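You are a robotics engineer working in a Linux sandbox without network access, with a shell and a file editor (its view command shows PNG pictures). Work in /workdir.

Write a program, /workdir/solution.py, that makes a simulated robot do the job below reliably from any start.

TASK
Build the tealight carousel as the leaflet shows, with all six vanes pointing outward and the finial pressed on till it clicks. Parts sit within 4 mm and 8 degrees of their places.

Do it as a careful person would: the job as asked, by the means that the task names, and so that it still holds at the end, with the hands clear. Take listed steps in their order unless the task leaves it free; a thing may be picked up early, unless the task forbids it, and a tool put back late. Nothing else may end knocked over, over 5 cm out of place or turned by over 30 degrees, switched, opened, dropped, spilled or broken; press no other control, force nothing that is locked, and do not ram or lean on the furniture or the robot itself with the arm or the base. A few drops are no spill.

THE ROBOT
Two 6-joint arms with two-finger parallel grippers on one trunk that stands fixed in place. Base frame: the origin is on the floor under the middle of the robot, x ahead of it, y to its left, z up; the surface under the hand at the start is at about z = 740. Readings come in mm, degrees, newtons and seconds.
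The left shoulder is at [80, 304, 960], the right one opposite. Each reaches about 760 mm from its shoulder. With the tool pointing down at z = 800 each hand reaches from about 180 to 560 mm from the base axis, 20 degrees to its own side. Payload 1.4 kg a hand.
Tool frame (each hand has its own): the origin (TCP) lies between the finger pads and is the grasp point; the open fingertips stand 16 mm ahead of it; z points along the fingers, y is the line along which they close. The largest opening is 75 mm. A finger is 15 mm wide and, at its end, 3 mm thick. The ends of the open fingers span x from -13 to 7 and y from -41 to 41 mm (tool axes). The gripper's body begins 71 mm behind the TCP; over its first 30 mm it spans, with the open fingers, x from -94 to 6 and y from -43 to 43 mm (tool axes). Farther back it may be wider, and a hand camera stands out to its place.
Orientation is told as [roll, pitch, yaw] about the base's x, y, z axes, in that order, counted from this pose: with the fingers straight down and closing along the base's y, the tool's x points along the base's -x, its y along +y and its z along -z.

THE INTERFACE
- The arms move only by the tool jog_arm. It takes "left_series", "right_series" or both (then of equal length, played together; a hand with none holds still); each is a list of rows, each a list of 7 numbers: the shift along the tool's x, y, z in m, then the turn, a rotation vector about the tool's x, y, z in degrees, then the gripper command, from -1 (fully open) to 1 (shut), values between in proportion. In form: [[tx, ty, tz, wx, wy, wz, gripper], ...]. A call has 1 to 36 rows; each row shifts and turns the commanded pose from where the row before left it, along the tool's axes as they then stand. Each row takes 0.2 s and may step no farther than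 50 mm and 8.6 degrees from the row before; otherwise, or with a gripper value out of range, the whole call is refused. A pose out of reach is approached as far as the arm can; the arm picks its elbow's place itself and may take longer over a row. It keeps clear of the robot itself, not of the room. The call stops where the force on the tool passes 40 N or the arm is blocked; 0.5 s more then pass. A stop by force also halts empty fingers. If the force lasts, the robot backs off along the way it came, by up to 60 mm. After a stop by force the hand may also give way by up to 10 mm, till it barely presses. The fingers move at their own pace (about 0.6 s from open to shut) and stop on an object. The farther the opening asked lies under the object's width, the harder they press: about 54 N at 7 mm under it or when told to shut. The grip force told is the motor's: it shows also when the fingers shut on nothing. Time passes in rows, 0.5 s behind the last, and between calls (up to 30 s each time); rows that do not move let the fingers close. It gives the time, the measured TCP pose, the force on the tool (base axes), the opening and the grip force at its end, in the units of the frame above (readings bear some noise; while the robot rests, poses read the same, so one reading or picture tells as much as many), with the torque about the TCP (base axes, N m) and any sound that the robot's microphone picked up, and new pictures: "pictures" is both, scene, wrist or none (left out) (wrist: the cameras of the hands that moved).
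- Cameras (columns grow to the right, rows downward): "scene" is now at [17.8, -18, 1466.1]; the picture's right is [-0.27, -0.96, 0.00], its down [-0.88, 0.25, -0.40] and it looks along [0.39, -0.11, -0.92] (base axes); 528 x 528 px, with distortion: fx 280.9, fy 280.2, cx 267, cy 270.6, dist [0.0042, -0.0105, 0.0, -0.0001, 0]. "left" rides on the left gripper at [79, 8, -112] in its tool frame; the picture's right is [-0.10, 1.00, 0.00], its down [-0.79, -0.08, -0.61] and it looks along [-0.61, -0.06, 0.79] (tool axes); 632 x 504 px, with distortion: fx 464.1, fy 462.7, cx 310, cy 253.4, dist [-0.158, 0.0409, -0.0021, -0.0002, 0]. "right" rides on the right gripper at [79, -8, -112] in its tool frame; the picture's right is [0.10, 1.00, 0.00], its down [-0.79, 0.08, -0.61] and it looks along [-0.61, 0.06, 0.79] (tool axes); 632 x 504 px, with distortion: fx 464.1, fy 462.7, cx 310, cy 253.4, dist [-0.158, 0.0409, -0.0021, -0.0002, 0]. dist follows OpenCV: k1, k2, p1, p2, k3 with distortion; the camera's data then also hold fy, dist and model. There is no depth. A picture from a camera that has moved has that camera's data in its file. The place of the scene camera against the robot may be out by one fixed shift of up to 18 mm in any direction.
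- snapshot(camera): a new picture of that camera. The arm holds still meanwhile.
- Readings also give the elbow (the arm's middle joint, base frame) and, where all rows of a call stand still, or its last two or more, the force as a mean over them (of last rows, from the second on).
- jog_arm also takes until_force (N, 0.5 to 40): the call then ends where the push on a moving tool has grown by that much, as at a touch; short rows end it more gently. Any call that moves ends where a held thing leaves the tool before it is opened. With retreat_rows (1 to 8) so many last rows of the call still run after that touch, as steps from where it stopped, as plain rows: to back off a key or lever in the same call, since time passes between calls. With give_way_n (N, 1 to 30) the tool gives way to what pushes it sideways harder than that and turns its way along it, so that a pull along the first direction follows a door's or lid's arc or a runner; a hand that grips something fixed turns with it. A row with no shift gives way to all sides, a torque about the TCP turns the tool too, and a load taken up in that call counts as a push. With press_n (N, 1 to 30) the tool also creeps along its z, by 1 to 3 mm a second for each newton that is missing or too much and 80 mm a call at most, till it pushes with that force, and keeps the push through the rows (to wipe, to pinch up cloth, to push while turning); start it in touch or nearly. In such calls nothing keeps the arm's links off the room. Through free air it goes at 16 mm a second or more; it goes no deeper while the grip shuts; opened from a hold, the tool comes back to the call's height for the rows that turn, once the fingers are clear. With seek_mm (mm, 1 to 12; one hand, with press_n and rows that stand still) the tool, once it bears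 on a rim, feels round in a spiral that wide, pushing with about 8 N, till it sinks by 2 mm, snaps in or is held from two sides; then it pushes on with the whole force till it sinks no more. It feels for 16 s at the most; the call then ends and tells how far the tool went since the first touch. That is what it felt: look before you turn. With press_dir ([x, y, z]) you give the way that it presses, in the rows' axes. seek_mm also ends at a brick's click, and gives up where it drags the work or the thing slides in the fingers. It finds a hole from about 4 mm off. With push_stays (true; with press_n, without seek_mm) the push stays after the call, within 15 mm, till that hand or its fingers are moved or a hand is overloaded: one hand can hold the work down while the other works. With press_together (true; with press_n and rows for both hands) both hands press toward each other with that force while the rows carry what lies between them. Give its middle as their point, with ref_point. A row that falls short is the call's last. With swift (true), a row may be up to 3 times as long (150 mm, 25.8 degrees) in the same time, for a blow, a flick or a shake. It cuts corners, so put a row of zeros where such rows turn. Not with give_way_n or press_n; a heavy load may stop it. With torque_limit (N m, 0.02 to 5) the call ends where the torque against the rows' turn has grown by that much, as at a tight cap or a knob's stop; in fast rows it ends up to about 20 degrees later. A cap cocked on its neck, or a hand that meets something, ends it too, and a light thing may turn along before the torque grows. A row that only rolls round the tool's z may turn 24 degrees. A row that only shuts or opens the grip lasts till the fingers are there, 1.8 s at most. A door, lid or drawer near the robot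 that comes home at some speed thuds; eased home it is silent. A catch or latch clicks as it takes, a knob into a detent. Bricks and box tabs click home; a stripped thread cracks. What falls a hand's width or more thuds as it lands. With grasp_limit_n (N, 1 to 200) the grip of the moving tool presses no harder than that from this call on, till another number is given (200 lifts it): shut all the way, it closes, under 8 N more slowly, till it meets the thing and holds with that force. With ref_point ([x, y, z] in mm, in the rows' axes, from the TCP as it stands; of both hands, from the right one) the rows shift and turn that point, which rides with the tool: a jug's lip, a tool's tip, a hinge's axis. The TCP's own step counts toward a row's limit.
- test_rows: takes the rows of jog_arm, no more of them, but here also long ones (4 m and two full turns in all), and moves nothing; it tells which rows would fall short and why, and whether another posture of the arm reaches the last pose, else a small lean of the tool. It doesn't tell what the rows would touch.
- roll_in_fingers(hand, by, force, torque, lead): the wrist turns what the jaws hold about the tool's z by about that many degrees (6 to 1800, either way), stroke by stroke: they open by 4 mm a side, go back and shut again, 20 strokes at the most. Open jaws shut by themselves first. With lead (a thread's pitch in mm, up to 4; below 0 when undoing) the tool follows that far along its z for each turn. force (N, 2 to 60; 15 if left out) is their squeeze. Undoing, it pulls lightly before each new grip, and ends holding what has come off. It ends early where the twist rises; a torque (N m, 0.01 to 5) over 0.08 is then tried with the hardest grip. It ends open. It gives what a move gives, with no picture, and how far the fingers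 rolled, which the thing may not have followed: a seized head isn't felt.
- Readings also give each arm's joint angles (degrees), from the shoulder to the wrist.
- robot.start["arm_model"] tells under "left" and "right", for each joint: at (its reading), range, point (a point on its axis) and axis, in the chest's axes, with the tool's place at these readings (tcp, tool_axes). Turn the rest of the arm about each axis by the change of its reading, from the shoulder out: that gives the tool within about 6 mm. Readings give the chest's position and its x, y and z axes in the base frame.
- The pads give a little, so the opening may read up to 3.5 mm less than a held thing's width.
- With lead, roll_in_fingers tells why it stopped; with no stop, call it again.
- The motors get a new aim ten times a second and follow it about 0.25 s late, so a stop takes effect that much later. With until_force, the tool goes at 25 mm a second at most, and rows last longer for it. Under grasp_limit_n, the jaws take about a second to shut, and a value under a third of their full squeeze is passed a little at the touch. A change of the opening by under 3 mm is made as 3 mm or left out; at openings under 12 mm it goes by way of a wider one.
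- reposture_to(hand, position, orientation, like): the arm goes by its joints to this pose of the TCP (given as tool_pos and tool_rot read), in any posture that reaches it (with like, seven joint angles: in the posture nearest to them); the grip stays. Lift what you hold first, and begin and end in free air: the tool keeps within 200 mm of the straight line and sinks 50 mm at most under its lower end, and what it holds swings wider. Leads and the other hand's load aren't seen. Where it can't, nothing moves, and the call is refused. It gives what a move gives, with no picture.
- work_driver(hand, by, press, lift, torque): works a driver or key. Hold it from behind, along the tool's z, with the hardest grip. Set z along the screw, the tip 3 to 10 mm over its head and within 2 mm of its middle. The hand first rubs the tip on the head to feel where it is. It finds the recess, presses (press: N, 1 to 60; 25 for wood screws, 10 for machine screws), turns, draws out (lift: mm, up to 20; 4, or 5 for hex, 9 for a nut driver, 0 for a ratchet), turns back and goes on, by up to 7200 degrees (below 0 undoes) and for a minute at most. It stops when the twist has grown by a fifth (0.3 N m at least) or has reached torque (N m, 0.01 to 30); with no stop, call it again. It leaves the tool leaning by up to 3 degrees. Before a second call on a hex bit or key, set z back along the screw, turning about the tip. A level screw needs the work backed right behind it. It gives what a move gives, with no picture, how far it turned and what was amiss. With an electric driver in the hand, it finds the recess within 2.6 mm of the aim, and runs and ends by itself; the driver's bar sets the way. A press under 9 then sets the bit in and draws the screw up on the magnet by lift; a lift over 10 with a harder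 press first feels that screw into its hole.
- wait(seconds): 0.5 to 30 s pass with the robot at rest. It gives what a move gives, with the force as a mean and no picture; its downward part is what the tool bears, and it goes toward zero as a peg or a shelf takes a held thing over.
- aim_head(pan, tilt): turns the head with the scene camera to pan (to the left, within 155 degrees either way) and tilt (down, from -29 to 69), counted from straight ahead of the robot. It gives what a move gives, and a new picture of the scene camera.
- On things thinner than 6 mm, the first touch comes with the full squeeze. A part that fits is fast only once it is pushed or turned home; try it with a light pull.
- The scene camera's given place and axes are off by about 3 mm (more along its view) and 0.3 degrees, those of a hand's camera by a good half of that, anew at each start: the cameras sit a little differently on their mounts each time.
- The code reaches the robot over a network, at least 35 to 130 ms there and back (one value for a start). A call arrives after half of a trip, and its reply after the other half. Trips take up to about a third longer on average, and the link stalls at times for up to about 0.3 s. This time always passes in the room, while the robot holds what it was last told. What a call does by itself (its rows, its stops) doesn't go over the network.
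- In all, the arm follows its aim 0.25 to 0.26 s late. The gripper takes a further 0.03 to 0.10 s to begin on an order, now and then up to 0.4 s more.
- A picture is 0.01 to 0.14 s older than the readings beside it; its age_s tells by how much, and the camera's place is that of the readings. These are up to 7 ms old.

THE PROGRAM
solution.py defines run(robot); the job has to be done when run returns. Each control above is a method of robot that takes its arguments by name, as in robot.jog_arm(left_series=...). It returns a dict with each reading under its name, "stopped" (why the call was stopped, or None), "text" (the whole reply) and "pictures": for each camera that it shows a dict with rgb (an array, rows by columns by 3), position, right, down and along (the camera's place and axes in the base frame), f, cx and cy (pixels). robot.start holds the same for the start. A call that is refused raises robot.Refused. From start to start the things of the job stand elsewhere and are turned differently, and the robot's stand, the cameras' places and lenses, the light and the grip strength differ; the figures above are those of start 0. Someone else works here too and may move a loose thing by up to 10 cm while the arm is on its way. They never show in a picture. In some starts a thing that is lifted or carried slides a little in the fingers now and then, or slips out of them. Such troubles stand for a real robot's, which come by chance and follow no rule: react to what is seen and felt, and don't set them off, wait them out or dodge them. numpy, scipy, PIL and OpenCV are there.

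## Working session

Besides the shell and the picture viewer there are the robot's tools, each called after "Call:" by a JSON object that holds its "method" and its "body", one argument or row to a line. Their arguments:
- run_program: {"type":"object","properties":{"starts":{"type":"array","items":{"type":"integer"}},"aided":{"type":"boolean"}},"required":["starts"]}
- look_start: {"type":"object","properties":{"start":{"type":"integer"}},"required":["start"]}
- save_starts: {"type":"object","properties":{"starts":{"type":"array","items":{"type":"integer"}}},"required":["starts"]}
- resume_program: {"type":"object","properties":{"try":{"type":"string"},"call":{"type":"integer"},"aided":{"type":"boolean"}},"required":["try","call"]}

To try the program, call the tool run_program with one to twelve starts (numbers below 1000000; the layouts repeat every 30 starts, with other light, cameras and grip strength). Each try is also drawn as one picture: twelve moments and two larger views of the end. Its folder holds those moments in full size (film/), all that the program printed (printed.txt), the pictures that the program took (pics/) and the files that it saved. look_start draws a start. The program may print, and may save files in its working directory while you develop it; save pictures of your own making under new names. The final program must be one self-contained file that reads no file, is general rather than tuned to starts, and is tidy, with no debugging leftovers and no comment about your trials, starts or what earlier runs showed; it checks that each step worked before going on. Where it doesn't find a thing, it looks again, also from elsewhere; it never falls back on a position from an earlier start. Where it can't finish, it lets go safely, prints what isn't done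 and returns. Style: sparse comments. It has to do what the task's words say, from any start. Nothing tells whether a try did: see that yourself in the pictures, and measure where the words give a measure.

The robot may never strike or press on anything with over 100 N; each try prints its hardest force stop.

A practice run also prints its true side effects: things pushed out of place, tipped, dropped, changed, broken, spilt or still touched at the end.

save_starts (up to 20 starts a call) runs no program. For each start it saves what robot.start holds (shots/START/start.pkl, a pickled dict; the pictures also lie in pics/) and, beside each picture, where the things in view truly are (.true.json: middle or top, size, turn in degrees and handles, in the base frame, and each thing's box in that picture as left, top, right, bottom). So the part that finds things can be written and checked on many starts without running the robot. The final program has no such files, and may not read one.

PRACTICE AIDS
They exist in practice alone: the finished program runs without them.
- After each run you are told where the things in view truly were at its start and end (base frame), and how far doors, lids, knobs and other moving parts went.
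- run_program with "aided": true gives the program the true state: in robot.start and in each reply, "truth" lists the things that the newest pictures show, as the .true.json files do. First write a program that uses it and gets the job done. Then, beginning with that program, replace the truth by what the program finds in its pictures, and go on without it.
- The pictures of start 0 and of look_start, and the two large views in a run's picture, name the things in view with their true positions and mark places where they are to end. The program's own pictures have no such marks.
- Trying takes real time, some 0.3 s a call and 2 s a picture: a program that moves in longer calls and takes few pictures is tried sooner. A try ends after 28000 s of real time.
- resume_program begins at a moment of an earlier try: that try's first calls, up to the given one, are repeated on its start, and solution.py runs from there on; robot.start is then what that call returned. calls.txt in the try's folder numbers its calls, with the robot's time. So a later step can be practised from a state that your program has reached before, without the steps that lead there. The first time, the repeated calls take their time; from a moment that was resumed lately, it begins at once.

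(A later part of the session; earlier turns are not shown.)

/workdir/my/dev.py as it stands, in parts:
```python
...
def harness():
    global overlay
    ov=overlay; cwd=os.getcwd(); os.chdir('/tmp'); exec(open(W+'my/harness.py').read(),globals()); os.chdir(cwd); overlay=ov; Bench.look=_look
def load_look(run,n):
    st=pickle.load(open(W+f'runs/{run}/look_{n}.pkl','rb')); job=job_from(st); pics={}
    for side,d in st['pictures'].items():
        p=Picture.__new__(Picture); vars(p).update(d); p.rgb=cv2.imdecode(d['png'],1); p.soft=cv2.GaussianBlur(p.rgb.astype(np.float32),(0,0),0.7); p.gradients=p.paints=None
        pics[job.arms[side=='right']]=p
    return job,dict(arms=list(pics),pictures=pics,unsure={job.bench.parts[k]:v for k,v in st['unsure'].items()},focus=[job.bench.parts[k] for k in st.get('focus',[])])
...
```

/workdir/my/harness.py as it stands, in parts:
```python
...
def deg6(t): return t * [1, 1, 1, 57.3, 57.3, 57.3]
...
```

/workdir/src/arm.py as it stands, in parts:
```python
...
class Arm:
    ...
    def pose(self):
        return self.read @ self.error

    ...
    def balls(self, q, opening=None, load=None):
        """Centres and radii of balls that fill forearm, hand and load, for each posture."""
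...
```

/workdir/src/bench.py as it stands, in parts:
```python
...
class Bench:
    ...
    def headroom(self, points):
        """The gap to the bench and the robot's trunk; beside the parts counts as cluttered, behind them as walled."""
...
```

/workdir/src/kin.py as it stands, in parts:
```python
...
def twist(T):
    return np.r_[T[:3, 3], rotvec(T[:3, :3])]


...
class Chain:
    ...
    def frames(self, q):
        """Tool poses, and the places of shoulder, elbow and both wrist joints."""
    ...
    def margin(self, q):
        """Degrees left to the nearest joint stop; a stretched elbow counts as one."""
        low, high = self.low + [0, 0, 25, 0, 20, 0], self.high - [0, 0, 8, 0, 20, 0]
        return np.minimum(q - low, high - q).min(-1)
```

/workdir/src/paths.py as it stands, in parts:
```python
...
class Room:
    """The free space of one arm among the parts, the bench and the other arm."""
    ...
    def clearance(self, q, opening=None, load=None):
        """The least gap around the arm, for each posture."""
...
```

```bash
cd /workdir && cat my/harness.py my/full.py my/stop.py my/part.sh my/show.py my/relook.py my/exp12.py my/taps.py; ls runs | tail -30
```

```text
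import pickle, os, time, sys
np.set_printoptions(precision=2, suppress=True, linewidth=200)
cv2.setNumThreads(1)
OUT = open('out.txt', 'w', buffering=1)
def log(*a):
    print(*[np.round(x, 2) if isinstance(x, (float, np.floating)) else x for x in a], file=OUT)
class Counted:
    def __init__(self, robot, n=0):
        self._r, self.n, self.start, self.truth, self.t = robot, n, robot.start, None, 0
        self.Refused = robot.Refused
    def __getattr__(self, name):
        f = getattr(self._r, name)
        def call(**k):
            r = f(**k); self.n += 1
            if r.get('stopped'): log('  STOPPED', self.n, r['stopped'])
            if name != 'snapshot':
                self.t = r.get('time', self.t)
                extra = [l for l in r['text'].split('\n') if not l.startswith(('time:', 'left_', 'right_', 'chest ', 'head pan')) and l.strip() and 'joints allow' not in l]
                if extra: log('  text', self.n, ' | '.join(extra)[:400])
            return r
        return call
def deg6(t): return t * [1, 1, 1, 57.3, 57.3, 57.3]
def overlay(fit, view):
    pic = view[0]; im = cv2.resize(pic.rgb[:, :, ::-1], None, fx=1.5, fy=1.5, interpolation=cv2.INTER_CUBIC)
    for n in fit.shapes:
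        p = fit.samples(view, n)
        if not len(p): continue
        uv, nr, _ = fit.imaged(view, n, p); off, w = pic.find_edges(uv, nr, p[:, 6:], 1.5)
        for (u, v), o, ww in zip(uv, off, w):
            cv2.circle(im, (int(((u + 0.5) * 1.5 - 0.5) * 16), int(((v + 0.5) * 1.5 - 0.5) * 16)), 8, (0, 255, 0) if abs(o) < 0.8 and ww > 0.25 else (255, 0, 255), -1, cv2.LINE_AA, 4)
    return im[::-1, ::-1]
STATE = {}
def state_of(job):
    b = job.bench; names = {k: i for i, k in enumerate(KINDS)}
    ref = lambda p: None if p is None else p.side if isinstance(p, Arm) else b.parts.index(p)
    arms = [{**{k: v for k, v in vars(a).items() if k not in ('robot', 'chain', 'held', 'reply', 'partner')}, 'chain': vars(a.chain), 'held': ref(a.held)} for a in job.arms]
    parts = [{**{k: v for k, v in vars(p).items() if k not in ('shape',)}, 'kind': names[p.kind], 'holder': p.holder is not None, 'parent': ref(p.parent)} for p in b.parts]
    fixtures = [(T, [i for i, k in enumerate(KINDS) if k.holder is s][0]) for T, s in b.fixtures]
    return dict(arms=arms, parts=parts, fixtures=fixtures, bench={k: v for k, v in vars(b).items() if k not in ('arms', 'parts', 'fixtures')}, n=getattr(job.robot, 'n', 0), spots=job.spots)
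def job_from(st, robot=None):
    job = Job.__new__(Job); job.robot = robot; job.arms = []; job.spots = st.get('spots', [])
    for d in st['arms']:
        a = Arm.__new__(Arm); vars(a).update(d); a.chain = Chain.__new__(Chain); vars(a.chain).update(d['chain']); a.robot = robot; job.arms.append(a)
    job.arms[0].partner, job.arms[1].partner = job.arms[::-1]
    b = job.bench = Bench(job.arms); vars(b).update(st['bench'])
    b.fixtures = [(T, KINDS[i].holder) for T, i in st['fixtures']]
    b.parts = [Part.__new__(Part) for _ in st['parts']]
    deref = lambda r: None if r is None else job.arms[r == 'right'] if isinstance(r, str) else b.parts[r]
    for p, d in zip(b.parts, st['parts']):
        vars(p).update(d); p.kind = KINDS[d['kind']]; p.shape = p.kind.shape; p.holder = p.kind.holder if d['holder'] else None; p.parent = deref(d['parent'])
    for a in job.arms: a.held = deref(a.held)
    return job
def checkpoint(job, tag=''):
    pickle.dump(state_of(job), open(f'state_{job.robot.n}.pkl', 'wb'))
def resumed(robot, run, n):
    return job_from(pickle.load(open(f'/workdir/runs/{run}/state_{n}.pkl', 'rb')), Counted(robot, n))
_look = Bench.look
def traced_look(self, arms, unsure=None, focus=(), pictures=None, **k):
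    job = STATE['job']; t0 = time.process_time()
    pictures = pictures or {arm: arm.picture() for arm in arms}
    before = {a: a.pose for a in arms}; held = {a.held: a.held.local for a in self.arms if a.held}
    st = state_of(job); st['unsure'] = {self.parts.index(p): v for p, v in (unsure or {}).items()}
    st['focus'] = [self.parts.index(p) for p in focus]
    st['pictures'] = {a.side: {**{k: v for k, v in vars(p).items() if k not in ('soft', 'gradients', 'paints', 'rgb')}, 'png': cv2.imencode('.png', p.rgb)[1]} for a, p in pictures.items()}
    n = job.robot.n
    if STATE.get('keep', True): pickle.dump(st, open(f'look_{n}.pkl', 'wb'))
    fit = _look(self, arms, unsure, focus, pictures, **k)
    text = ''
    for i, (_, a, _) in enumerate(fit.views):
        h, c = np.sum([(0, 0)] + [s for (j, p), s in fit.scores.items() if j == i and not p.held], axis=0)
        d = deg6(twist(inv(before[a]) @ a.pose)); text += f' {a.side[0]} {h}/{c} d={np.linalg.norm(d[:3]):.1f}mm,{np.linalg.norm(d[3:]):.1f}°'
    for p, l in held.items(): text += f' held {fit.match(p)[0]:.2f}/{fit.match(p)[1]} {deg6(twist(l @ inv(p.local))).round(1)}'
    bad = [f'{p.kind.name}{self.parts.index(p)}:{fit.match(p)[0]:.2f}/{fit.match(p)[1]}' for p in self.parts if fit.match(p)[1] > 25 and fit.match(p)[0] < 0.6]
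    log(f'  look {n}{text}', *bad, f'{time.process_time() - t0:.1f}s')
    return fit
Bench.look = traced_look
Arm.note = lambda self, *a: log('     ', *a)
def job_note(self, *a):
    log('' if a[0] in ('GRASP', 'END', 'TROUBLE', 'HUB') else '   ', *a, f'[{self.robot.n} t={self.robot.t:.0f}]' if a[0] in ('GRASP', 'END', 'TROUBLE') else '')
    if a[0] in ('END', 'TROUBLE'): checkpoint(self)
    if a[0] == 'TROUBLE': print('TROUBLE', self.robot.n, a[1])
Job.note = job_note
Bench.note = lambda self, p, *a: log('      found' if a[-1] else '      reject', p.kind.name, p.pose[:2, 3].round(0), np.round(a[:-1], 2)) if a[-1] or a[0] > 0.55 else None
def truth_map(job, truth):
    t = [t for t in truth if t['name'] == 'carousel base'][0]
    M = pose(rz(wrap(t['yaw'] + 90, 180)), t['centre'][:2] + [749]); b = job.bench; b.height = 749.0
    L = [(BASE, 0, 0, 0)] + [(TEALIGHT, x, y, 0) for x in (-140, -68) for y in (165, 237)] + [(POST, -135, y, 0) for y in (310, 370)]
    L += [(TURNTABLE, 20, 330, 0), (HUB, 50, 195, 40), (FINIAL, 120, 270, 0), (BEAM, 125, -260, 0)] + [(VANE, x, y, 0) for x in (-150, -25) for y in (-180, -260, -340)]
    b.parts = [Part(k, M @ shift(x, y) @ spin(a) @ k.standing) for k, x, y, a in L]; b.measure_area()
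def aided_start(robot):
    job = STATE['job'] = Job(Counted(robot))
    s = int(os.getcwd().split('start')[-1]) % 30
    import json, glob
    truth_map(job, [t for f in glob.glob(f'/workdir/shots/{s}/pics/*.true.json') for t in json.load(open(f))['things']])
    for a, y in zip(job.arms, (-35, 0)):
        a.follow([a.joints_for(pointing(y, 0, np.r_[(a.chain.foot + rz(y) @ [235, 0, 0])[:2], 1010]))]); job.bench.look([a])
    return job
def offset_of(part, seat):
    T = inv(seat.pose) @ part.pose
    return f'off {T[:3, 3].round(2)} tilt {(T[:2, 2] * 57.3).round(2)} yaw {heading(T):.1f}'
def run(robot):
    job = STATE['job'] = Job(Counted(robot)); t0 = time.time()
    try:
        for step in job.build():
            log('STEP', step, job.robot.n, f'real {time.time() - t0:.0f} cpu {time.process_time():.0f}')
            if step == STOP_AT: break
        print('done', job.robot.n, f'real {time.time() - t0:.0f} cpu {time.process_time():.0f}')
    except Trouble as t:
        print('FAILED', step, t); log('FAILED', step, t)
STOP_AT = None
#!/bin/bash
# run from-call to-call
awk -v a=$2 -v b=$3 '{ if ($1=="look") n=$2; else if (match($0,/\[[0-9]+ t=/)) n=substr($0,RSTART+1,RLENGTH-4)+0; if (n>=a && n<=b) print }' /workdir/runs/$1/out.txt | grep -v -E "^ +(reach|reject)" | cut -c1-${4:-150}
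exec(open('/workdir/my/dev.py').read()); harness()
run=sys.argv[1]; ims=[]
for n in sys.argv[2:]:
    job,k=load_look(run,int(n)); fit=job.bench.look(**k)
    ims+=[overlay(fit,v,1,flip=True) for v in fit.views]
cv2.imwrite(W+'my/a.png',tile(ims,min(3,len(ims))))
exec(open('/workdir/my/dev.py').read()); harness()
run=sys.argv[1]
for n in sys.argv[2:]:
    job,k=load_look(run,int(n)); b=job.bench; before={a:a.pose for a in job.arms}; t0=time.time(); fit=b.look(**k)
    print(n,*[f'{a.side[0]} {b.sighting(fit,a)[0]:.2f}/{b.sighting(fit,a)[1]} {deg6(twist(inv(before[a])@a.pose)).round(1)}' for a in k['arms']],*[f'{p.kind.name} {fit.match(p)[0]:.2f}/{fit.match(p)[1]}/{fit.firmness(p):.2f}' for p in b.parts if p.held or p in k['focus'] or p in k['unsure']],f'{time.time()-t0:.1f}s')
def jac(arm, point):
    q = arm.q; T = arm.chain.fk(q); Ts = arm.chain.fk(q + 0.01 * np.eye(6))
    return np.array([np.r_[(apply(t, point) - apply(T, point)) / 1000, rotvec(t[:3, :3] @ T[:3, :3].T)] for t in Ts]).T / math.radians(0.01)
def run(robot):
    job = STATE['job'] = resumed(robot, '014_start2', 291); b = job.bench
    arm = job.arms[1]; fin = arm.held; tt = b.all(TURNTABLE)[0]; seat = Seat(FINIAL, tt, shift(z=229), [9])
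    K = np.array([80, 80, 80, 10, 10, 10.]); q0 = arm.q.copy()
    for F in (2, 4, 6, 9, 12, 16, 20, 25, 30):
        J = jac(arm, fin.local[:3, 3])
        aim = q0 + lead(0) + np.degrees(J[:3].T @ [0, 0, -F] / K)
        arm.send(list(np.linspace(arm.aim, aim, 4)[1:]) + [aim] * 2)
        W = np.r_[arm.force, arm.reply['right_ft_torque']]
        tau = -jac(arm, np.zeros(3)).T @ W
        log(F, 'dq', arm.q - q0, 'ahead', arm.aim - arm.q, 'tau', tau, 'K', tau / np.radians(arm.aim - arm.q - lead(0)), 'W', W, offset_of(fin, seat))
        if 'click' in arm.reply['text']: break
    b.look(job.arms); log(offset_of(fin, seat))
    arm.send(list(np.linspace(arm.aim, arm.q + lead(0), 4)[1:])); log(offset_of(fin, seat), arm.force)
    b.look(job.arms); log(offset_of(fin, seat))
    job.release(arm, seat, np.eye(4)); arm.line(arm.pose @ shift(z=-40), pace=8); b.look(job.arms, {fin: (1, 1, 2, 2, 2, 3)}); log('END', offset_of(fin, seat))
import sys,re,glob
for f in sorted(sum([glob.glob(f'/workdir/runs/{a}*/out.txt') for a in sys.argv[1:]],[])):
    row=[];n=r=0
    for l in open(f):
        w=l.split()
        if not w: continue
        if w[0]=='GRASP': name=f'{w[1][:3]}{w[2][0]}{float(w[3]):.0f}'; n=r=0
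        if w[0]=='tap': n+=1
        if w[0]=='END': row.append(f'{name}:{n}')
        if w[0]=='TROUBLE': row.append('!')
    print(f.split('/')[-2],' '.join(row))
007_start50
007_start52
007_start54
007_start58
008_start0
008_start1
008_start2
009_start1
010_start1
011_start0
012_start0
012_start1
013_start0
014_start1
014_start2
015_start2
016_start19
016_start20
016_start4
016_start9
017_start0
017_start19
017_start20
017_start9
018_start13
018_start39
018_start4
018_start49
018_start50
018_start7
```

```bash
cd /workdir && ls runs/018_start39 | head -30; ls runs/018_start39 | wc -l; python3 my/taps.py 018; for s in 4 7 13 39 49 50; do echo == $s; grep -E "TROUBLE|FAILED|STEP" runs/018_start$s/out.txt | cut -c1-120; done
```

```text
calls.txt
film
film.png
look_10.pkl
look_100.pkl
look_104.pkl
look_108.pkl
look_110.pkl
look_113.pkl
look_116.pkl
look_12.pkl
look_120.pkl
look_124.pkl
look_127.pkl
look_130.pkl
look_134.pkl
look_138.pkl
look_140.pkl
look_144.pkl
look_147.pkl
look_15.pkl
look_151.pkl
look_154.pkl
look_157.pkl
look_161.pkl
look_165.pkl
look_169.pkl
look_17.pkl
look_171.pkl
look_174.pkl
248
018_start13 tear20:2 tear15:7 tear10:3 tear10:1 turr50:1 posr20:1 posr30:6 bear25:2 hubr30:1 ! vanr30:4 ! vanr30:1 ! ! vanr30:3 vanr35:1 ! ! ! ! ! !
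018_start39 tear15:1 tear20:2 tear15:1 tear10:1 turr50:1 posr35:1 posr25:1 bear25:2 ! ! ! ! ! !
018_start4 tear10:1 ! ! tear20:2 tear20:1 tear10:1 turl40:5 posr40:1 posr30:2 ! ! ! ! ! !
018_start49 tear25:1 teal25:1 teal15:1 teal10:1 turl30:1 posl35:1 posl15:1 bear18:2 ! hubl40:2 ! ! vanr35:4 ! ! ! ! ! !
018_start50 ! tear10:1 ! ! tear10:1 tear10:1 tear10:2 turr40:1 posr15:2 posr25:1 bear15:1 hubr30:1 vanr15:1 vanr15:1 vanr15:2 vanr20:1 vanr20:7 ! ! ! vanr20:2 ! ! ! ! ! !
018_start7 tear10:3 ! tear10:1 tear10:1 tear10:1 turr40:1 posr15:1 posr25:1 bear15:1 hubr30:2 ! vanr20:2 ! ! ! ! ! !
== 4
STEP finding the parts 0 real 0 cpu 1
STEP tealights 16 real 51 cpu 16
 TROUBLE the tealight is not where it was [53 t=127]
 TROUBLE the tealight doesn't go home [78 t=184]
STEP turntable 159 real 332 cpu 81
STEP posts 208 real 404 cpu 93
STEP beam 272 real 532 cpu 115
 TROUBLE the hand doesn't get to the beam [293 t=710]
 TROUBLE the beam doesn't go home [356 t=852]
 TROUBLE its seat is out of reach [361 t=872]
 TROUBLE its seat is out of reach [361 t=872]
 TROUBLE its seat is out of reach [361 t=872]
 TROUBLE its seat is out of reach [361 t=872]
FAILED beam its seat is out of reach
== 7
STEP finding the parts 0 real 0 cpu 1
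STEP tealights 12 real 49 cpu 16
 TROUBLE the tealight is not where it was [60 t=157]
STEP turntable 156 real 335 cpu 80
STEP posts 187 real 377 cpu 88
STEP beam 250 real 506 cpu 114
STEP hub 296 real 576 cpu 123
STEP vanes 333 real 648 cpu 134
 TROUBLE the fingers missed the vane [342 t=807]
 TROUBLE the hand doesn't get to the vane [405 t=975]
 TROUBLE the hand doesn't get to the vane [425 t=1040]
 TROUBLE the hand doesn't get to the vane [445 t=1105]
 TROUBLE the hand doesn't get to the vane [465 t=1173]
 TROUBLE the hand doesn't get to the vane [485 t=1241]
 TROUBLE the hand doesn't get to the vane [505 t=1306]
FAILED vanes the hand doesn't get to the vane
== 13
STEP finding the parts 0 real 0 cpu 1
STEP tealights 12 real 46 cpu 14
STEP turntable 182 real 395 cpu 82
STEP posts 210 real 445 cpu 89
STEP beam 293 real 611 cpu 113
STEP hub 350 real 712 cpu 126
STEP vanes 386 real 790 cpu 135
 TROUBLE the fingers missed the vane [396 t=923]
 TROUBLE the fingers missed the vane [462 t=1086]
 TROUBLE the hub is not where it was [521 t=1252]
 TROUBLE the vane doesn't go home [540 t=1306]
 TROUBLE the hub is not where it was [638 t=1572]
 TROUBLE the hub is not where it was [643 t=1591]
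 TROUBLE the hub is not where it was [647 t=1608]
 TROUBLE the hub is not where it was [651 t=1625]
 TROUBLE the hub is not where it was [656 t=1645]
 TROUBLE the hub is not where it was [659 t=1651]
FAILED vanes the hub is not where it was
== 39
STEP finding the parts 0 real 0 cpu 1
STEP tealights 12 real 56 cpu 18
STEP turntable 134 real 315 cpu 71
STEP posts 165 real 360 cpu 79
STEP beam 226 real 466 cpu 99
 TROUBLE the beam has left its seat [279 t=678]
 TROUBLE the left arm was stopped: out of reach [329 t=786]
 TROUBLE not found again: beam [393 t=919]
 TROUBLE the left arm was stopped: out of reach [442 t=1021]
 TROUBLE not found again: beam [506 t=1152]
 TROUBLE not found again: beam [570 t=1286]
FAILED beam not found again: beam
== 49
STEP finding the parts 0 real 0 cpu 1
STEP tealights 16 real 55 cpu 17
STEP turntable 140 real 294 cpu 60
STEP posts 170 real 340 cpu 68
STEP beam 231 real 445 cpu 87
STEP hub 292 real 558 cpu 101
 TROUBLE the hub doesn't go home [322 t=739]
STEP vanes 347 real 673 cpu 115
 TROUBLE the fingers missed the vane [357 t=825]
 TROUBLE the fingers missed the vane [372 t=864]
 TROUBLE the hub can't be turned from here [419 t=972]
 TROUBLE the hub can't be turned from here [419 t=972]
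 TROUBLE the hub can't be turned from here [419 t=972]
 TROUBLE the hub can't be turned from here [419 t=972]
 TROUBLE the hub can't be turned from here [419 t=972]
 TROUBLE the hub can't be turned from here [419 t=972]
FAILED vanes the hub can't be turned from here
== 50
STEP finding the parts 0 real 0 cpu 1
STEP tealights 14 real 54 cpu 17
 TROUBLE the right arm was stopped: out of reach [25 t=77]
 TROUBLE the right arm was stopped: out of reach [81 t=246]
 TROUBLE the right arm was stopped: out of reach [87 t=257]
STEP turntable 178 real 354 cpu 74
STEP posts 212 real 402 cpu 80
STEP beam 282 real 535 cpu 99
STEP hub 328 real 610 cpu 109
STEP vanes 365 real 690 cpu 124
 TROUBLE the hub is not where it was [604 t=1565]
 TROUBLE the hub is not where it was [608 t=1583]
 TROUBLE the hub is not where it was [612 t=1593]
STEP finial 647 real 1287 cpu 278
 TROUBLE the finial is not where it was [651 t=1710]
 TROUBLE the turntable is not where it was [674 t=1773]
 TROUBLE the finial doesn't go home [711 t=1892]
 TROUBLE the finial doesn't go in [754 t=2013]
 TROUBLE the finial doesn't go in [799 t=2139]
 TROUBLE the finial doesn't go in [847 t=2287]
FAILED finial the finial doesn't go in
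```

View /workdir/start0/pics/000_scene.png

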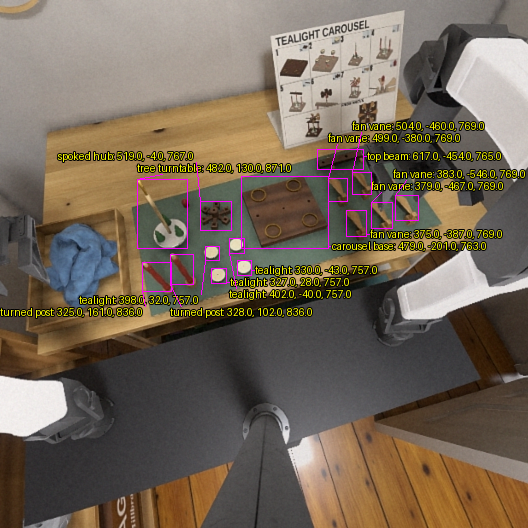

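```bash
cd /workdir && awk '/STEP vanes/{f=1} f' runs/018_start7/out.txt | head -90 | cut -c1-170
```

```text
STEP vanes 333 real 648 cpu 134
 GRASP vane right 25.0 0.94 [333 t=785]
  look 336 r 832/1107 d=9.8mm,4.2° 0.6s
  look 338 r 682/942 d=1.7mm,0.2° vane11:0.58/76 0.4s
      reach [-0.87  0.4  -1.91]
      reach [-0.11 -0.29  0.18]
  look 341 r 669/905 d=0.5mm,0.3° 0.8s
    opening 23.7 
 TROUBLE the fingers missed the vane [342 t=807]
 GRASP vane right 20.0 0.3 [344 t=811]
  look 347 r 1146/1389 d=2.5mm,0.7° tealight6:0.56/27 vane13:0.47/78 1.3s
  look 349 r 867/1150 d=0.7mm,0.0° 1.1s
      reach [ 0.23 -0.85  0.38]
  look 351 r 783/1027 d=0.7mm,0.1° 0.3s
    opening 12.1 
  look 354 r 901/1127 d=0.6mm,0.2° held 0.87/77 [-0.8  0.   2.1 -0.6 -1.  -1. ] vane7:0.60/52 0.5s
  look 359 r 630/693 d=5.5mm,1.6° l 806/946 d=2.3mm,1.1° held 0.84/201 [ 0.2 -0.  -0.5  0.   0.5  0.2] 1.0s
    hover off [ 2.51 -2.81 36.45] tilt [-1.2   1.15] yaw 7.4 2 
      reach [-0.69  0.19  2.41]
      reach [-0.49 -0.8   0.31]
  look 363 r 686/792 d=0.4mm,0.5° l 825/957 d=0.2mm,0.1° held 0.76/223 [ 0.2 -0.1 -0.3 -0.   0.1  0. ] 0.6s
    tap [ 1.69 -0.27  0.3 ] [-1.1  0.3 -1.1] 
  look 366 r 737/848 d=0.5mm,0.3° l 834/974 d=0.1mm,0.1° held 0.79/226 [ 0.   0.  -0.1 -0.2  0.1  0.2] 0.6s
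    seen 14 off [-0.51  0.27 15.6 ] tilt [-2.98 -0.06] yaw 0.1 [0. 0. 0.] 
    tap [ 0.04 -0.6  -4.77] [2.4 0.5 0.2] 
  look 369 r 751/861 d=0.5mm,0.2° l 800/953 d=0.2mm,0.1° held 0.82/204 [ 0.1 -0.1 -0.  -0.1  0.   0. ] 0.6s
    seen 14 off [ 0.6  -1.2   8.89] tilt [0.74 0.4 ] yaw -0.6 [0. 0. 0.] 
    sink [-0.21 -2.44  1.52] [5.5 1.  3.7] 
    sink [ 1.42 -2.22 -1.15] [3.  0.3 0.4] 
  look 373 r 838/953 d=0.8mm,0.3° l 775/935 d=0.4mm,0.2° held 0.90/157 [ 0.  -0.  -0.1 -0.2 -0.  -0.1] 0.6s
    sunk off [ 1.05 -1.88 -0.37] tilt [-1.42  0.6 ] yaw -0.3 
  look 377 r 857/963 d=1.1mm,0.0° l 950/1110 d=0.1mm,0.1° 0.6s
 END off [ 0.23 -0.33 -0.4 ] tilt [2.47 0.74] yaw -0.1 (np.float64(0.8771929824561403), np.int64(342)) [377 t=885]
 HUB -53.05 
  look 385 l 894/1022 d=0.3mm,0.1° r 674/798 d=2.7mm,4.2° 0.8s
 HUB 4.99 
 GRASP vane right 25.0 0.33 [385 t=906]
  look 388 r 1011/1308 d=3.9mm,4.9° 1.9s
  look 390 r 902/1122 d=0.7mm,0.3° vane14:0.31/32 0.5s
      reach [ 0.69 -0.86 -9.25]
      reach [ 0.08 -0.23 -9.32]
      reach [-0.65  0.38 -9.39]
      reach [ 0.47 -0.04 -9.22]
  look 395 r 825/1033 d=0.7mm,0.3° 0.3s
      reach [-1.16  0.25 -8.82]
      reach [ 1.25 -0.55 -8.31]
      reach [ 0.16 -0.14 -9.21]
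      reach [-0.25 -0.34 -9.11]
  look 400 r 798/1012 d=0.1mm,0.1° 0.2s
      reach [ 0.07  0.24 -9.48]
      reach [ 0.15 -0.37 -9.98]
      reach [-0.16 -0.16 -9.47]
      reach [-0.53  0.25 -9.07]
  look 405 r 827/1028 d=0.2mm,0.1° 0.2s
 TROUBLE the hand doesn't get to the vane [405 t=975]
 GRASP vane right 25.0 0.12 [405 t=975]
  look 408 r 1079/1317 d=0.6mm,0.2° 1.3s
  look 410 r 907/1156 d=0.5mm,0.1° vane14:0.48/50 1.0s
      reach [ 0.63  0.27 -8.31]
      reach [ 0.64 -0.14 -7.32]
      reach [-0.46  0.04 -7.14]
      reach [-0.36 -0.24 -8.22]
  look 415 r 810/1019 d=0.7mm,0.2° 0.9s
      reach [ 0.29  0.03 -8.86]
      reach [ 0.2   0.03 -8.26]
      reach [ 0.42  0.02 -8.67]
      reach [-1.91 -0.06 -8.65]
  look 420 r 830/1033 d=0.4mm,0.1° 0.2s
      reach [ 0.   -0.38 -8.44]
      reach [ 0.52  0.11 -8.05]
      reach [-0.08 -0.78 -8.44]
      reach [ 0.73 -0.29 -7.85]
  look 425 r 806/1000 d=0.2mm,0.1° 0.2s
 TROUBLE the hand doesn't get to the vane [425 t=1040]
 GRASP vane right 25.0 0.23 [425 t=1040]
  look 428 r 1073/1321 d=1.1mm,0.2° 1.2s
  look 430 r 909/1133 d=0.5mm,0.1° vane14:0.42/40 0.9s
      reach [-1.07  1.47 -8.44]
      reach [ 0.33  0.26 -8.45]
      reach [-0.57 -1.24 -8.45]
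      reach [-0.08  0.07 -8.94]
  look 435 r 830/1033 d=1.0mm,0.3° 0.4s
      reach [ 0.35 -0.24 -8.61]
      reach [-0.05 -0.15 -8.12]
      reach [-0.38 -0.24 -8.01]
      reach [ 0.23 -0.65 -8.02]
  look 440 r 801/1002 d=0.3mm,0.0° 0.2s
      reach [-0.08  0.3  -8.99]
      reach [ 0.73 -0.5  -8.99]
      reach [ 0.41  0.19 -8.89]
```

```bash
cd /workdir && awk '/STEP vanes/{f=1} f' runs/018_start49/out.txt | head -75 | cut -c1-170; cat my/dev.py
```

```text
STEP vanes 347 real 673 cpu 115
 GRASP vane right 35.0 0.6 [347 t=796]
  look 350 r 1538/1812 d=1.7mm,2.2° 1.0s
  look 352 r 1134/1455 d=1.1mm,0.3° vane8:0.15/26 1.1s
      reach [1.08 0.7  0.59]
  look 354 r 989/1274 d=0.9mm,0.3° vane9:0.39/36 1.1s
      reach [ 0.43 -0.63  0.35]
  look 356 r 1009/1281 d=0.3mm,0.1° vane9:0.45/40 0.9s
    opening 23.7 
 TROUBLE the fingers missed the vane [357 t=825]
 GRASP vane right 35.0 -0.19 [359 t=831]
  look 362 r 1257/1609 d=2.3mm,0.6° 0.7s
  look 364 r 1006/1328 d=1.1mm,0.3° vane9:0.58/125 1.1s
      reach [2.25 0.22 1.89]
      reach [0.76 0.4  0.39]
  look 367 r 933/1215 d=0.8mm,0.2° vane10:0.39/31 1.1s
      reach [-0.36 -0.52 -0.16]
  look 369 r 933/1235 d=0.6mm,0.1° vane10:0.38/32 0.6s
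      reach [-0.13 -0.51  0.97]
  look 371 r 938/1223 d=0.5mm,0.2° vane10:0.49/35 0.6s
    opening 23.7 
 TROUBLE the fingers missed the vane [372 t=864]
 GRASP vane right 35.0 0.35 [373 t=865]
  look 376 r 1346/1674 d=1.0mm,0.2° 0.8s
  look 378 r 1052/1353 d=1.1mm,0.1° vane10:0.59/44 1.2s
      reach [ 1.4  -0.14  1.06]
      reach [ 0.24 -0.68  0.17]
  look 381 r 916/1188 d=0.8mm,0.2° vane10:0.33/27 0.4s
    opening 12.0 
  look 384 r 1084/1328 d=0.3mm,0.2° held 0.77/90 [ 0.6 -0.2 -0.  -0.1 -0.3 -0.1] 0.6s
  look 390 r 573/657 d=2.3mm,0.7° l 773/928 d=4.0mm,0.8° held 0.81/237 [-0.7 -0.   0.3 -0.1  0.3  0.2] 1.1s
    hover off [-1.   -1.62 29.84] tilt [ 0.87 -0.02] yaw -3.9 2 
      reach [1.05 0.62 7.68]
      reach [-0.5   0.4   0.11]
  look 394 r 670/755 d=1.0mm,0.1° l 811/923 d=0.2mm,0.1° held 0.86/242 [-0.1  0.   0.1 -0.1  0.1  0.1] 0.6s
    tap [ 3.01  0.54 -0.09] [5.2 2.9 2.5] 
  look 397 r 715/814 d=1.6mm,0.3° l 784/933 d=0.4mm,0.2° held 0.87/228 [-0.  -0.   0.  -0.2  0.   0.1] 0.6s
    seen 14 off [-0.14  0.91 15.65] tilt [-3.31  0.32] yaw 0.5 [0. 0. 0.] 
    tap [ 4.03 -0.18  1.58] [3.7 2.1 2.5] 
  look 400 r 675/783 d=0.6mm,0.3° l 786/927 d=0.3mm,0.2° held 0.89/237 [-0.  0.  0. -0. -0.  0.] 0.6s
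    seen 14 off [ 3.87  0.66 15.58] tilt [-2.02  0.44] yaw 0.8 [0. 0. 0.] 
    tap [ 3.6  -0.83  1.63] [1.8 0.9 0.7] 
  look 403 r 683/796 d=0.2mm,0.1° l 772/929 d=0.2mm,0.2° held 0.87/236 [-0. -0.  0. -0.  0.  0.] 0.5s
    seen 14 off [ 3.46 -0.6  15.51] tilt [-1.62  0.95] yaw 0.1 [0. 0. 0.] 
      reach [-0.02  0.04  1.78]
      reach [-0.14  0.51 -0.22]
  look 407 r 642/739 d=0.5mm,0.4° l 787/908 d=0.2mm,0.1° held 0.85/253 [-0.  -0.1 -0.  -0.1 -0.  -0. ] turntable12:0.58/57 0.6s
    tap [-0.24 -0.65 -3.41] [1.5 1.2 0.2] 
  look 410 r 761/840 d=0.8mm,0.2° l 767/901 d=0.1mm,0.0° held 0.85/220 [-0.  -0.   0.1 -0.   0.1 -0. ] 0.7s
    seen 14 off [-0.12 -0.32 11.32] tilt [-0.49  0.02] yaw -0.1 [0. 0. 0.] 
    sink [ 1.14 -0.29  5.41] [-2.9 -1.  -2.3] 
    sink [ 0.88 -0.23  1.02] [4.3 3.7 2.1] 
    sink [ 0.85 -0.23  0.91] [4.1 3.  1. ] 
  look 415 r 821/923 d=0.2mm,0.1° l 731/877 d=0.1mm,0.1° held 0.89/183 [ 0.1  0.   0.1 -0.1 -0.1  0. ] 0.6s
    sunk off [-0.26 -0.34  1.41] tilt [-0.7   0.17] yaw 0.2 
  look 419 r 798/946 d=0.6mm,0.1° l 915/1078 d=0.1mm,0.1° 0.6s
 END off [ 0.58 -0.49 -0.24] tilt [2.67 0.65] yaw -0.0 (np.float64(0.786144578313253), np.int64(332)) [419 t=972]
 HUB -59.97 
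 TROUBLE the hub can't be turned from here [419 t=972]
 HUB -59.97 
 TROUBLE the hub can't be turned from here [419 t=972]
 HUB -59.97 
 TROUBLE the hub can't be turned from here [419 t=972]
 HUB -59.97 
 TROUBLE the hub can't be turned from here [419 t=972]
 HUB -59.97 
 TROUBLE the hub can't be turned from here [419 t=972]
 HUB -59.97 
 TROUBLE the hub can't be turned from here [419 t=972]
FAILED vanes the hub can't be turned from here
import sys,pickle,json,glob,os,time
W='/workdir/'
for f in ['kin','vision','shapes','arm','bench','paths','job']:
    if os.path.exists(W+f'src/{f}.py'): exec(open(W+f'src/{f}.py').read())
np.set_printoptions(precision=2,suppress=True,linewidth=200)
def loadpic(path):
    d=json.load(open(path[:-4]+'.json')); d['rgb']=cv2.imread(path)[:,:,::-1].copy(); return Picture(d)
def overlay(fit,view,scale=2,crop=None,flip=False,gain=1.0,names=None):
    pic=view[0]
    im=np.clip(pic.rgb[:,:,::-1].astype(float)*gain,0,255).astype(np.uint8)
    if crop is None: crop=(0,0,pic.width,pic.height)
    x0,y0,x1,y1=[int(c) for c in crop]; x0=max(x0,0); y0=max(y0,0)
    im=cv2.resize(im[y0:y1,x0:x1],None,fx=scale,fy=scale,interpolation=cv2.INTER_CUBIC)
    for n in (fit.shapes if names is None else names):
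        p=fit.samples(view,n)
        if not len(p): continue
        uv,nr,_=fit.imaged(view,n,p); off,w=pic.find_edges(uv,nr,p[:,6:],1.5)
        for (u,v),o,ww in zip(uv,off,w):
            col=(0,255,0) if abs(o)<0.8 and ww>0.25 else (255,0,255)
            cv2.circle(im,(int(((u-x0+0.5)*scale-0.5)*16),int(((v-y0+0.5)*scale-0.5)*16)),12 if scale>1.5 else 6,col,-1,cv2.LINE_AA,4)
    return im[::-1,::-1].copy() if flip else im
def tile(ims,cols):
    h=max(i.shape[0] for i in ims); w=max(i.shape[1] for i in ims)
    S=np.zeros((h*((len(ims)+cols-1)//cols),w*cols,3),np.uint8)
    for k,i in enumerate(ims): S[k//cols*h:k//cols*h+i.shape[0],k%cols*w:k%cols*w+i.shape[1]]=i
    return S
def crop(path,box,scale,gain=1,flip=True):
    im=cv2.imread(path)[box[1]:box[3],box[0]:box[2]]
    im=np.clip(255*(im/255.)**(1/gain),0,255).astype(np.uint8)
    im=cv2.resize(im,None,fx=scale,fy=scale,interpolation=cv2.INTER_CUBIC)
    return im[::-1,::-1].copy() if flip else im
def fit_dims(make,dims,fits,name_pred,keys=None,rounds=4,reach=2.5,verbose=True):
    """joint fit of shape dimensions; fits: list of Fit; bodies whose name passes name_pred use make(dims)"""
    dims=dict(dims); keys=keys or list(dims)
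    for rnd in range(rounds):
        base=make(dims); vars_=[make({**dims,k:dims[k]+0.02}) for k in keys]
        HH=np.eye(len(keys))*0.05; gg=np.zeros(len(keys))
        for f in fits:
            for n in f.shapes:
                if name_pred(n): f.shapes[n]=base
            f.solve((reach,reach))
            idx=f.indexed(); m=6*len(idx); H=np.zeros((m+len(keys),)*2); g=np.zeros(m+len(keys))
            for v in f.views:
                for n in f.shapes:
                    mk=f.samples(v,n); pts,tans=mk[:,:3],mk[:,3:6]
                    if len(pts)<4: continue
                    uv,nr,_=f.imaged(v,n,mk); off,w=v[0].find_edges(uv,nr,mk[:,6:],reach)
                    miss,J,_=f.edge_rows(v,n,mk,uv+off[:,None]*nr,nr,idx)
                    D=np.zeros((len(pts),len(keys)))
                    if name_pred(n):
                        eye=apply(inv(f.poses[n]),f.camera(v)[:3,3])
                        from scipy.spatial import cKDTree
                        for j,s in enumerate(vars_):
                            E_=s.edges(eye); P,T_=E_[:,:3],E_[:,3:6]
                            _,i=cKDTree(np.c_[P,3*T_]).query(np.c_[pts,3*tans])
                            dd=P[i]-pts; tu=tans/np.linalg.norm(tans,axis=1)[:,None]; dd-=tu*(dd*tu).sum(1)[:,None]
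                            dd[np.linalg.norm(dd,axis=1)>0.05]=0
                            D[:,j]=((f.imaged(v,n,np.c_[pts+dd,tans])[0]-uv)*nr).sum(1)/0.02
                    J=np.c_[J,D]; w=w/(1+(miss/(0.35*reach))**2)**2
                    H+=J.T@(J*w[:,None]); g+=J.T@(miss*w)
            for t in f.ties:
                miss,J=f.tie_rows(t,idx); H[:m,:m]+=J.T@J; g[:m]+=J.T@miss
            A=np.linalg.inv(H[:m,:m]); B=H[m:,:m]
            HH+=H[m:,m:]-B@A@B.T; gg+=g[m:]-B@A@g[:m]
        d=np.linalg.solve(HH,gg); sd=np.sqrt(np.diag(np.linalg.inv(HH)))
        for k,x in zip(keys,d): dims[k]+=float(np.clip(x,-1,1))
    if verbose: print(' '.join(f'{k}={dims[k]:.2f}({s:.2f})' for k,s in zip(keys,sd)))
    return dims
_logs={}
def getlog(run):
    if run not in _logs: _logs[run]=pickle.load(open(W+f'runs/{run}/log.pkl','rb'))
    return _logs[run]
def logged(run,k):
    L=getlog(run); e=L[k]; r=e[-1]; side=e[1]
    pic=Picture(r['pictures'][side]); T=read_pose(r,side); return pic,T,inv(T)@pic.read,r[side+'_opening']
def rectify(pic,cam,T,xs,zs,res=8):
    """view of the vertical plane through the axis of T, facing the camera"""
    eye=apply(inv(T),cam[:3,3]); u=unit([-eye[1],eye[0],0])
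    X,Z=np.meshgrid(np.arange(xs[0],xs[1],1/res),np.arange(zs[1],zs[0],-1/res))
    P=X[...,None]*u+Z[...,None]*np.array([0,0,1.]); uv,_=pic.project(apply(inv(cam)@T,P))
    im=cv2.remap(pic.rgb[:,:,::-1].copy(),uv[...,0].astype(np.float32),uv[...,1].astype(np.float32),cv2.INTER_CUBIC)
    for z in range(int(np.ceil(zs[0]/10))*10,int(zs[1]),10):
        y=int((zs[1]-z)*res); cv2.line(im,(0,y),(14,y),(255,255,0),1); cv2.putText(im,str(z),(14,y+4),0,0.4,(255,255,0),1)
    for x in range(int(np.ceil(xs[0]/5))*5,int(xs[1]),5):
        c=int((x-xs[0])*res); cv2.line(im,(c,0),(c,10 if x else 25),(255,255,0),1)
    return im
def harness():
    global overlay
    ov=overlay; cwd=os.getcwd(); os.chdir('/tmp'); exec(open(W+'my/harness.py').read(),globals()); os.chdir(cwd); overlay=ov; Bench.look=_look
def load_look(run,n):
    st=pickle.load(open(W+f'runs/{run}/look_{n}.pkl','rb')); job=job_from(st); pics={}
    for side,d in st['pictures'].items():
        p=Picture.__new__(Picture); vars(p).update(d); p.rgb=cv2.imdecode(d['png'],1); p.soft=cv2.GaussianBlur(p.rgb.astype(np.float32),(0,0),0.7); p.gradients=p.paints=None
        pics[job.arms[side=='right']]=p
    return job,dict(arms=list(pics),pictures=pics,unsure={job.bench.parts[k]:v for k,v in st['unsure'].items()},focus=[job.bench.parts[k] for k in st.get('focus',[])])
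def around(fit,view,pt,half):
    uv=view[0].project(apply(inv(fit.camera(view)),np.array([pt])))[0][0]; return (uv[0]-half,uv[1]-half,uv[0]+half,uv[1]+half)
```

```bash
cd /workdir && python3 my/show.py 018_start7 338 341 351 390 395 420
```

```text
(no output)
```

View /workdir/my/a.png

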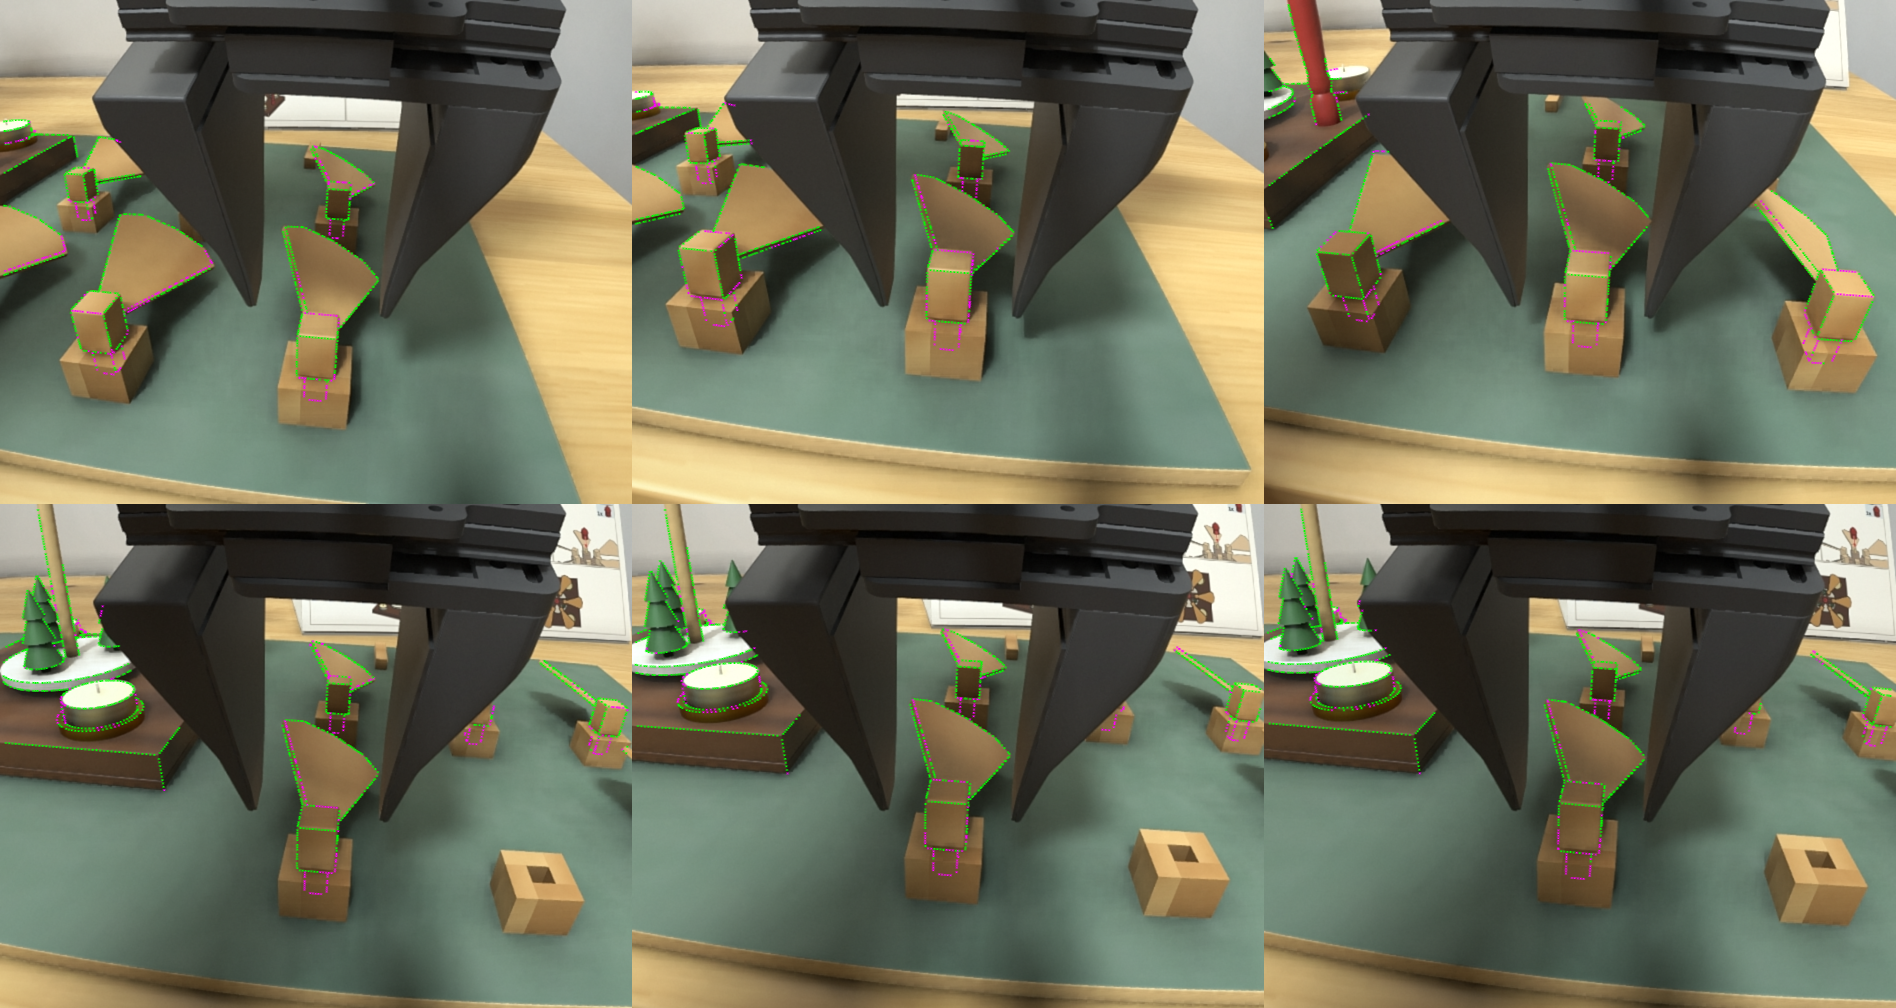

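```bash
cd /workdir && cat > /tmp/q.py <<'E'
exec(open('/workdir/my/dev.py').read()); harness()
run=sys.argv[1]
for n in sys.argv[2:]:
    job,k=load_look(run,int(n))
    for a in k['arms']:
        print(n,a.side,'q',a.q,'aim-q',a.aim-a.q,'margin',a.chain.margin(a.q),'F',a.force,'p',a.pose[:3,3],'err',deg6(twist(a.error)))
print(job.arms[1].chain.low,job.arms[1].chain.high)
E
python3 /tmp/q.py 018_start7 341 351 390 395 400 420; sed -n 389,397p runs/018_start7/calls.txt | cut -c1-300; ls runs/018_start7 | grep -v -E "look_|state_"
```

```text
341 right q [-49.86  23.72 123.64  14.66  70.05 -47.46] aim-q [ 0.01 -0.23 -0.26  0.01  0.07  0.1 ] margin 43.355757274672314 F [-0.7  0.3 -0.5] p [ 307.77 -547.39  785.64] err [2.37 7.25 2.4  0.01 3.97 0.47]
351 right q [-36.63  16.31 134.18  12.84  76.85 -35.14] aim-q [-0.   -0.22 -0.26  0.02  0.01 -0.02] margin 32.82174261658474 F [ 0.1 -0.8  0.1] p [ 309.11 -465.19  785.83] err [1.61 4.5  1.55 0.78 3.64 0.21]
390 right q [-23.53   1.51 146.51   9.6   78.37 -21.59] aim-q [ 0.05 -0.34 -0.17 -0.12 -0.06 -0.02] margin 20.486372190458667 F [ 1.   0.8 -0.5] p [ 305.69 -384.7   808.16] err [1.6  3.44 1.64 2.2  2.91 0.04]
395 right q [-23.35   4.3  147.82   4.84  78.37 -21.41] aim-q [ 0.03  0.66  0.04 -1.05  0.02 -0.02] margin 19.179441436578145 F [ 0.1 -1.  -0.9] p [ 308.34 -384.53  794.96] err [1.87 3.69 2.27 2.03 3.1  0.13]
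400 right q [-22.77   4.45 147.74   4.72  78.77 -21.4 ] aim-q [-0.08  0.61  0.09 -1.05 -0.09 -0.06] margin 19.260961225194336 F [ 0.6 -0.7  0. ] p [ 309.41 -384.02  794.73] err [1.83 3.03 2.17 1.99 2.97 0.35]
420 right q [-22.68   4.56 147.98   3.85  78.73 -21.41] aim-q [-0.09  0.56  0.   -0.82 -0.05 -0.05] margin 19.02417562178806 F [-0.8 -0.8 -1.5] p [ 311.56 -384.73  794.27] err [1.34 2.42 2.33 1.95 3.01 0.29]
[-100.  -88.    2.  -88.    2. -118.] [100. 118. 175.  88. 178. 118.]
389 919.6 s jog_arm
390 919.7 s snapshot
391 924.1 s jog_arm
392 928.7 s jog_arm
393 933.2 s jog_arm
394 937.8 s jog_arm
395 937.8 s snapshot
396 942.7 s jog_arm
397 947.3 s jog_arm
calls.txt
film
film.png
out.txt
pics
printed.txt
solution.py
```

```bash
cd /workdir && cat > /tmp/q2.py <<'E'
exec(open('/workdir/my/dev.py').read()); harness()
for run,n in [('018_start7',341),('018_start7',351),('018_start7',390),('018_start7',395),('018_start7',420),('018_start49',381),('018_start50',369)]:
  try:
    job,k=load_look(run,int(n))
  except Exception as e: print(e); continue
  for a in k['arms']:
        print(n,a.side,'cam true',(a.pose@a.mount)[:3,3],'read',(a.read@a.mount)[:3,3],'joints',a.chain.frames(a.q)[1][0].round(0).tolist(), 'clear',Room(job.bench,a,alone=True).clearance(a.q), 'head',(job.bench.headroom(a.balls(a.q)[0])-a.balls(a.q)[1]).min())
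E
python3 /tmp/q2.py; cat runs/018_start7/printed.txt | head -20; ls runs/018_start7/film
```

```text
341 right cam true [ 191.52 -555.93  858.24] read [ 187.97 -563.89  853.31] joints [[73.0, -315.0, 960.0], [141.0, -397.0, 1202.0], [259.0, -536.0, 1028.0], [274.0, -554.0, 957.0]] clear [7.66] head 10.235313309075437
351 right cam true [ 199.85 -473.93  868.58] read [ 195.89 -480.23  863.34] joints [[76.0, -312.0, 960.0], [135.0, -356.0, 1213.0], [274.0, -459.0, 1030.0], [291.0, -472.0, 959.0]] clear [7.29] head 20.46634806985412
390 right cam true [ 190.08 -392.68  881.84] read [ 187.45 -400.45  877.56] joints [[78.0, -308.0, 960.0], [85.0, -311.0, 1224.0], [250.0, -383.0, 1048.0], [276.0, -394.0, 979.0]] clear [14.57] head 24.848407282954824
395 right cam true [ 192.21 -392.54  867.81] read [ 189.36 -400.37  863.85] joints [[78.0, -308.0, 960.0], [96.0, -316.0, 1223.0], [250.0, -382.0, 1035.0], [277.0, -394.0, 967.0]] clear [12.48] head 16.36826829760556
420 right cam true [ 194.86 -393.1   866.18] read [ 191.71 -399.78  862.32] joints [[78.0, -308.0, 960.0], [98.0, -316.0, 1223.0], [251.0, -380.0, 1033.0], [279.0, -391.0, 966.0]] clear [12.47] head 17.377800926925637
381 right cam true [ 193.65 -311.75  832.61] read [ 196.59 -309.93  833.28] joints [[80.0, -301.0, 960.0], [104.0, -301.0, 1223.0], [237.0, -303.0, 1009.0], [275.0, -304.0, 945.0]] clear [5.91] head 5.912983517043813
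[Errno 2] No such file or directory: '/workdir/runs/018_start50/look_369.pkl'
TROUBLE 60 the tealight is not where it was
TROUBLE 342 the fingers missed the vane
TROUBLE 405 the hand doesn't get to the vane
TROUBLE 425 the hand doesn't get to the vane
TROUBLE 445 the hand doesn't get to the vane
TROUBLE 465 the hand doesn't get to the vane
TROUBLE 485 the hand doesn't get to the vane
TROUBLE 505 the hand doesn't get to the vane
FAILED vanes the hand doesn't get to the vane
00_0s.png
01_49s.png
02_95s.png
03_147s.png
04_211s.png
05_303s.png
06_429s.png
07_597s.png
08_830s.png
09_975s.png
10_1141s.png
11_1306s.png
```

View /workdir/runs/018_start7/film.png

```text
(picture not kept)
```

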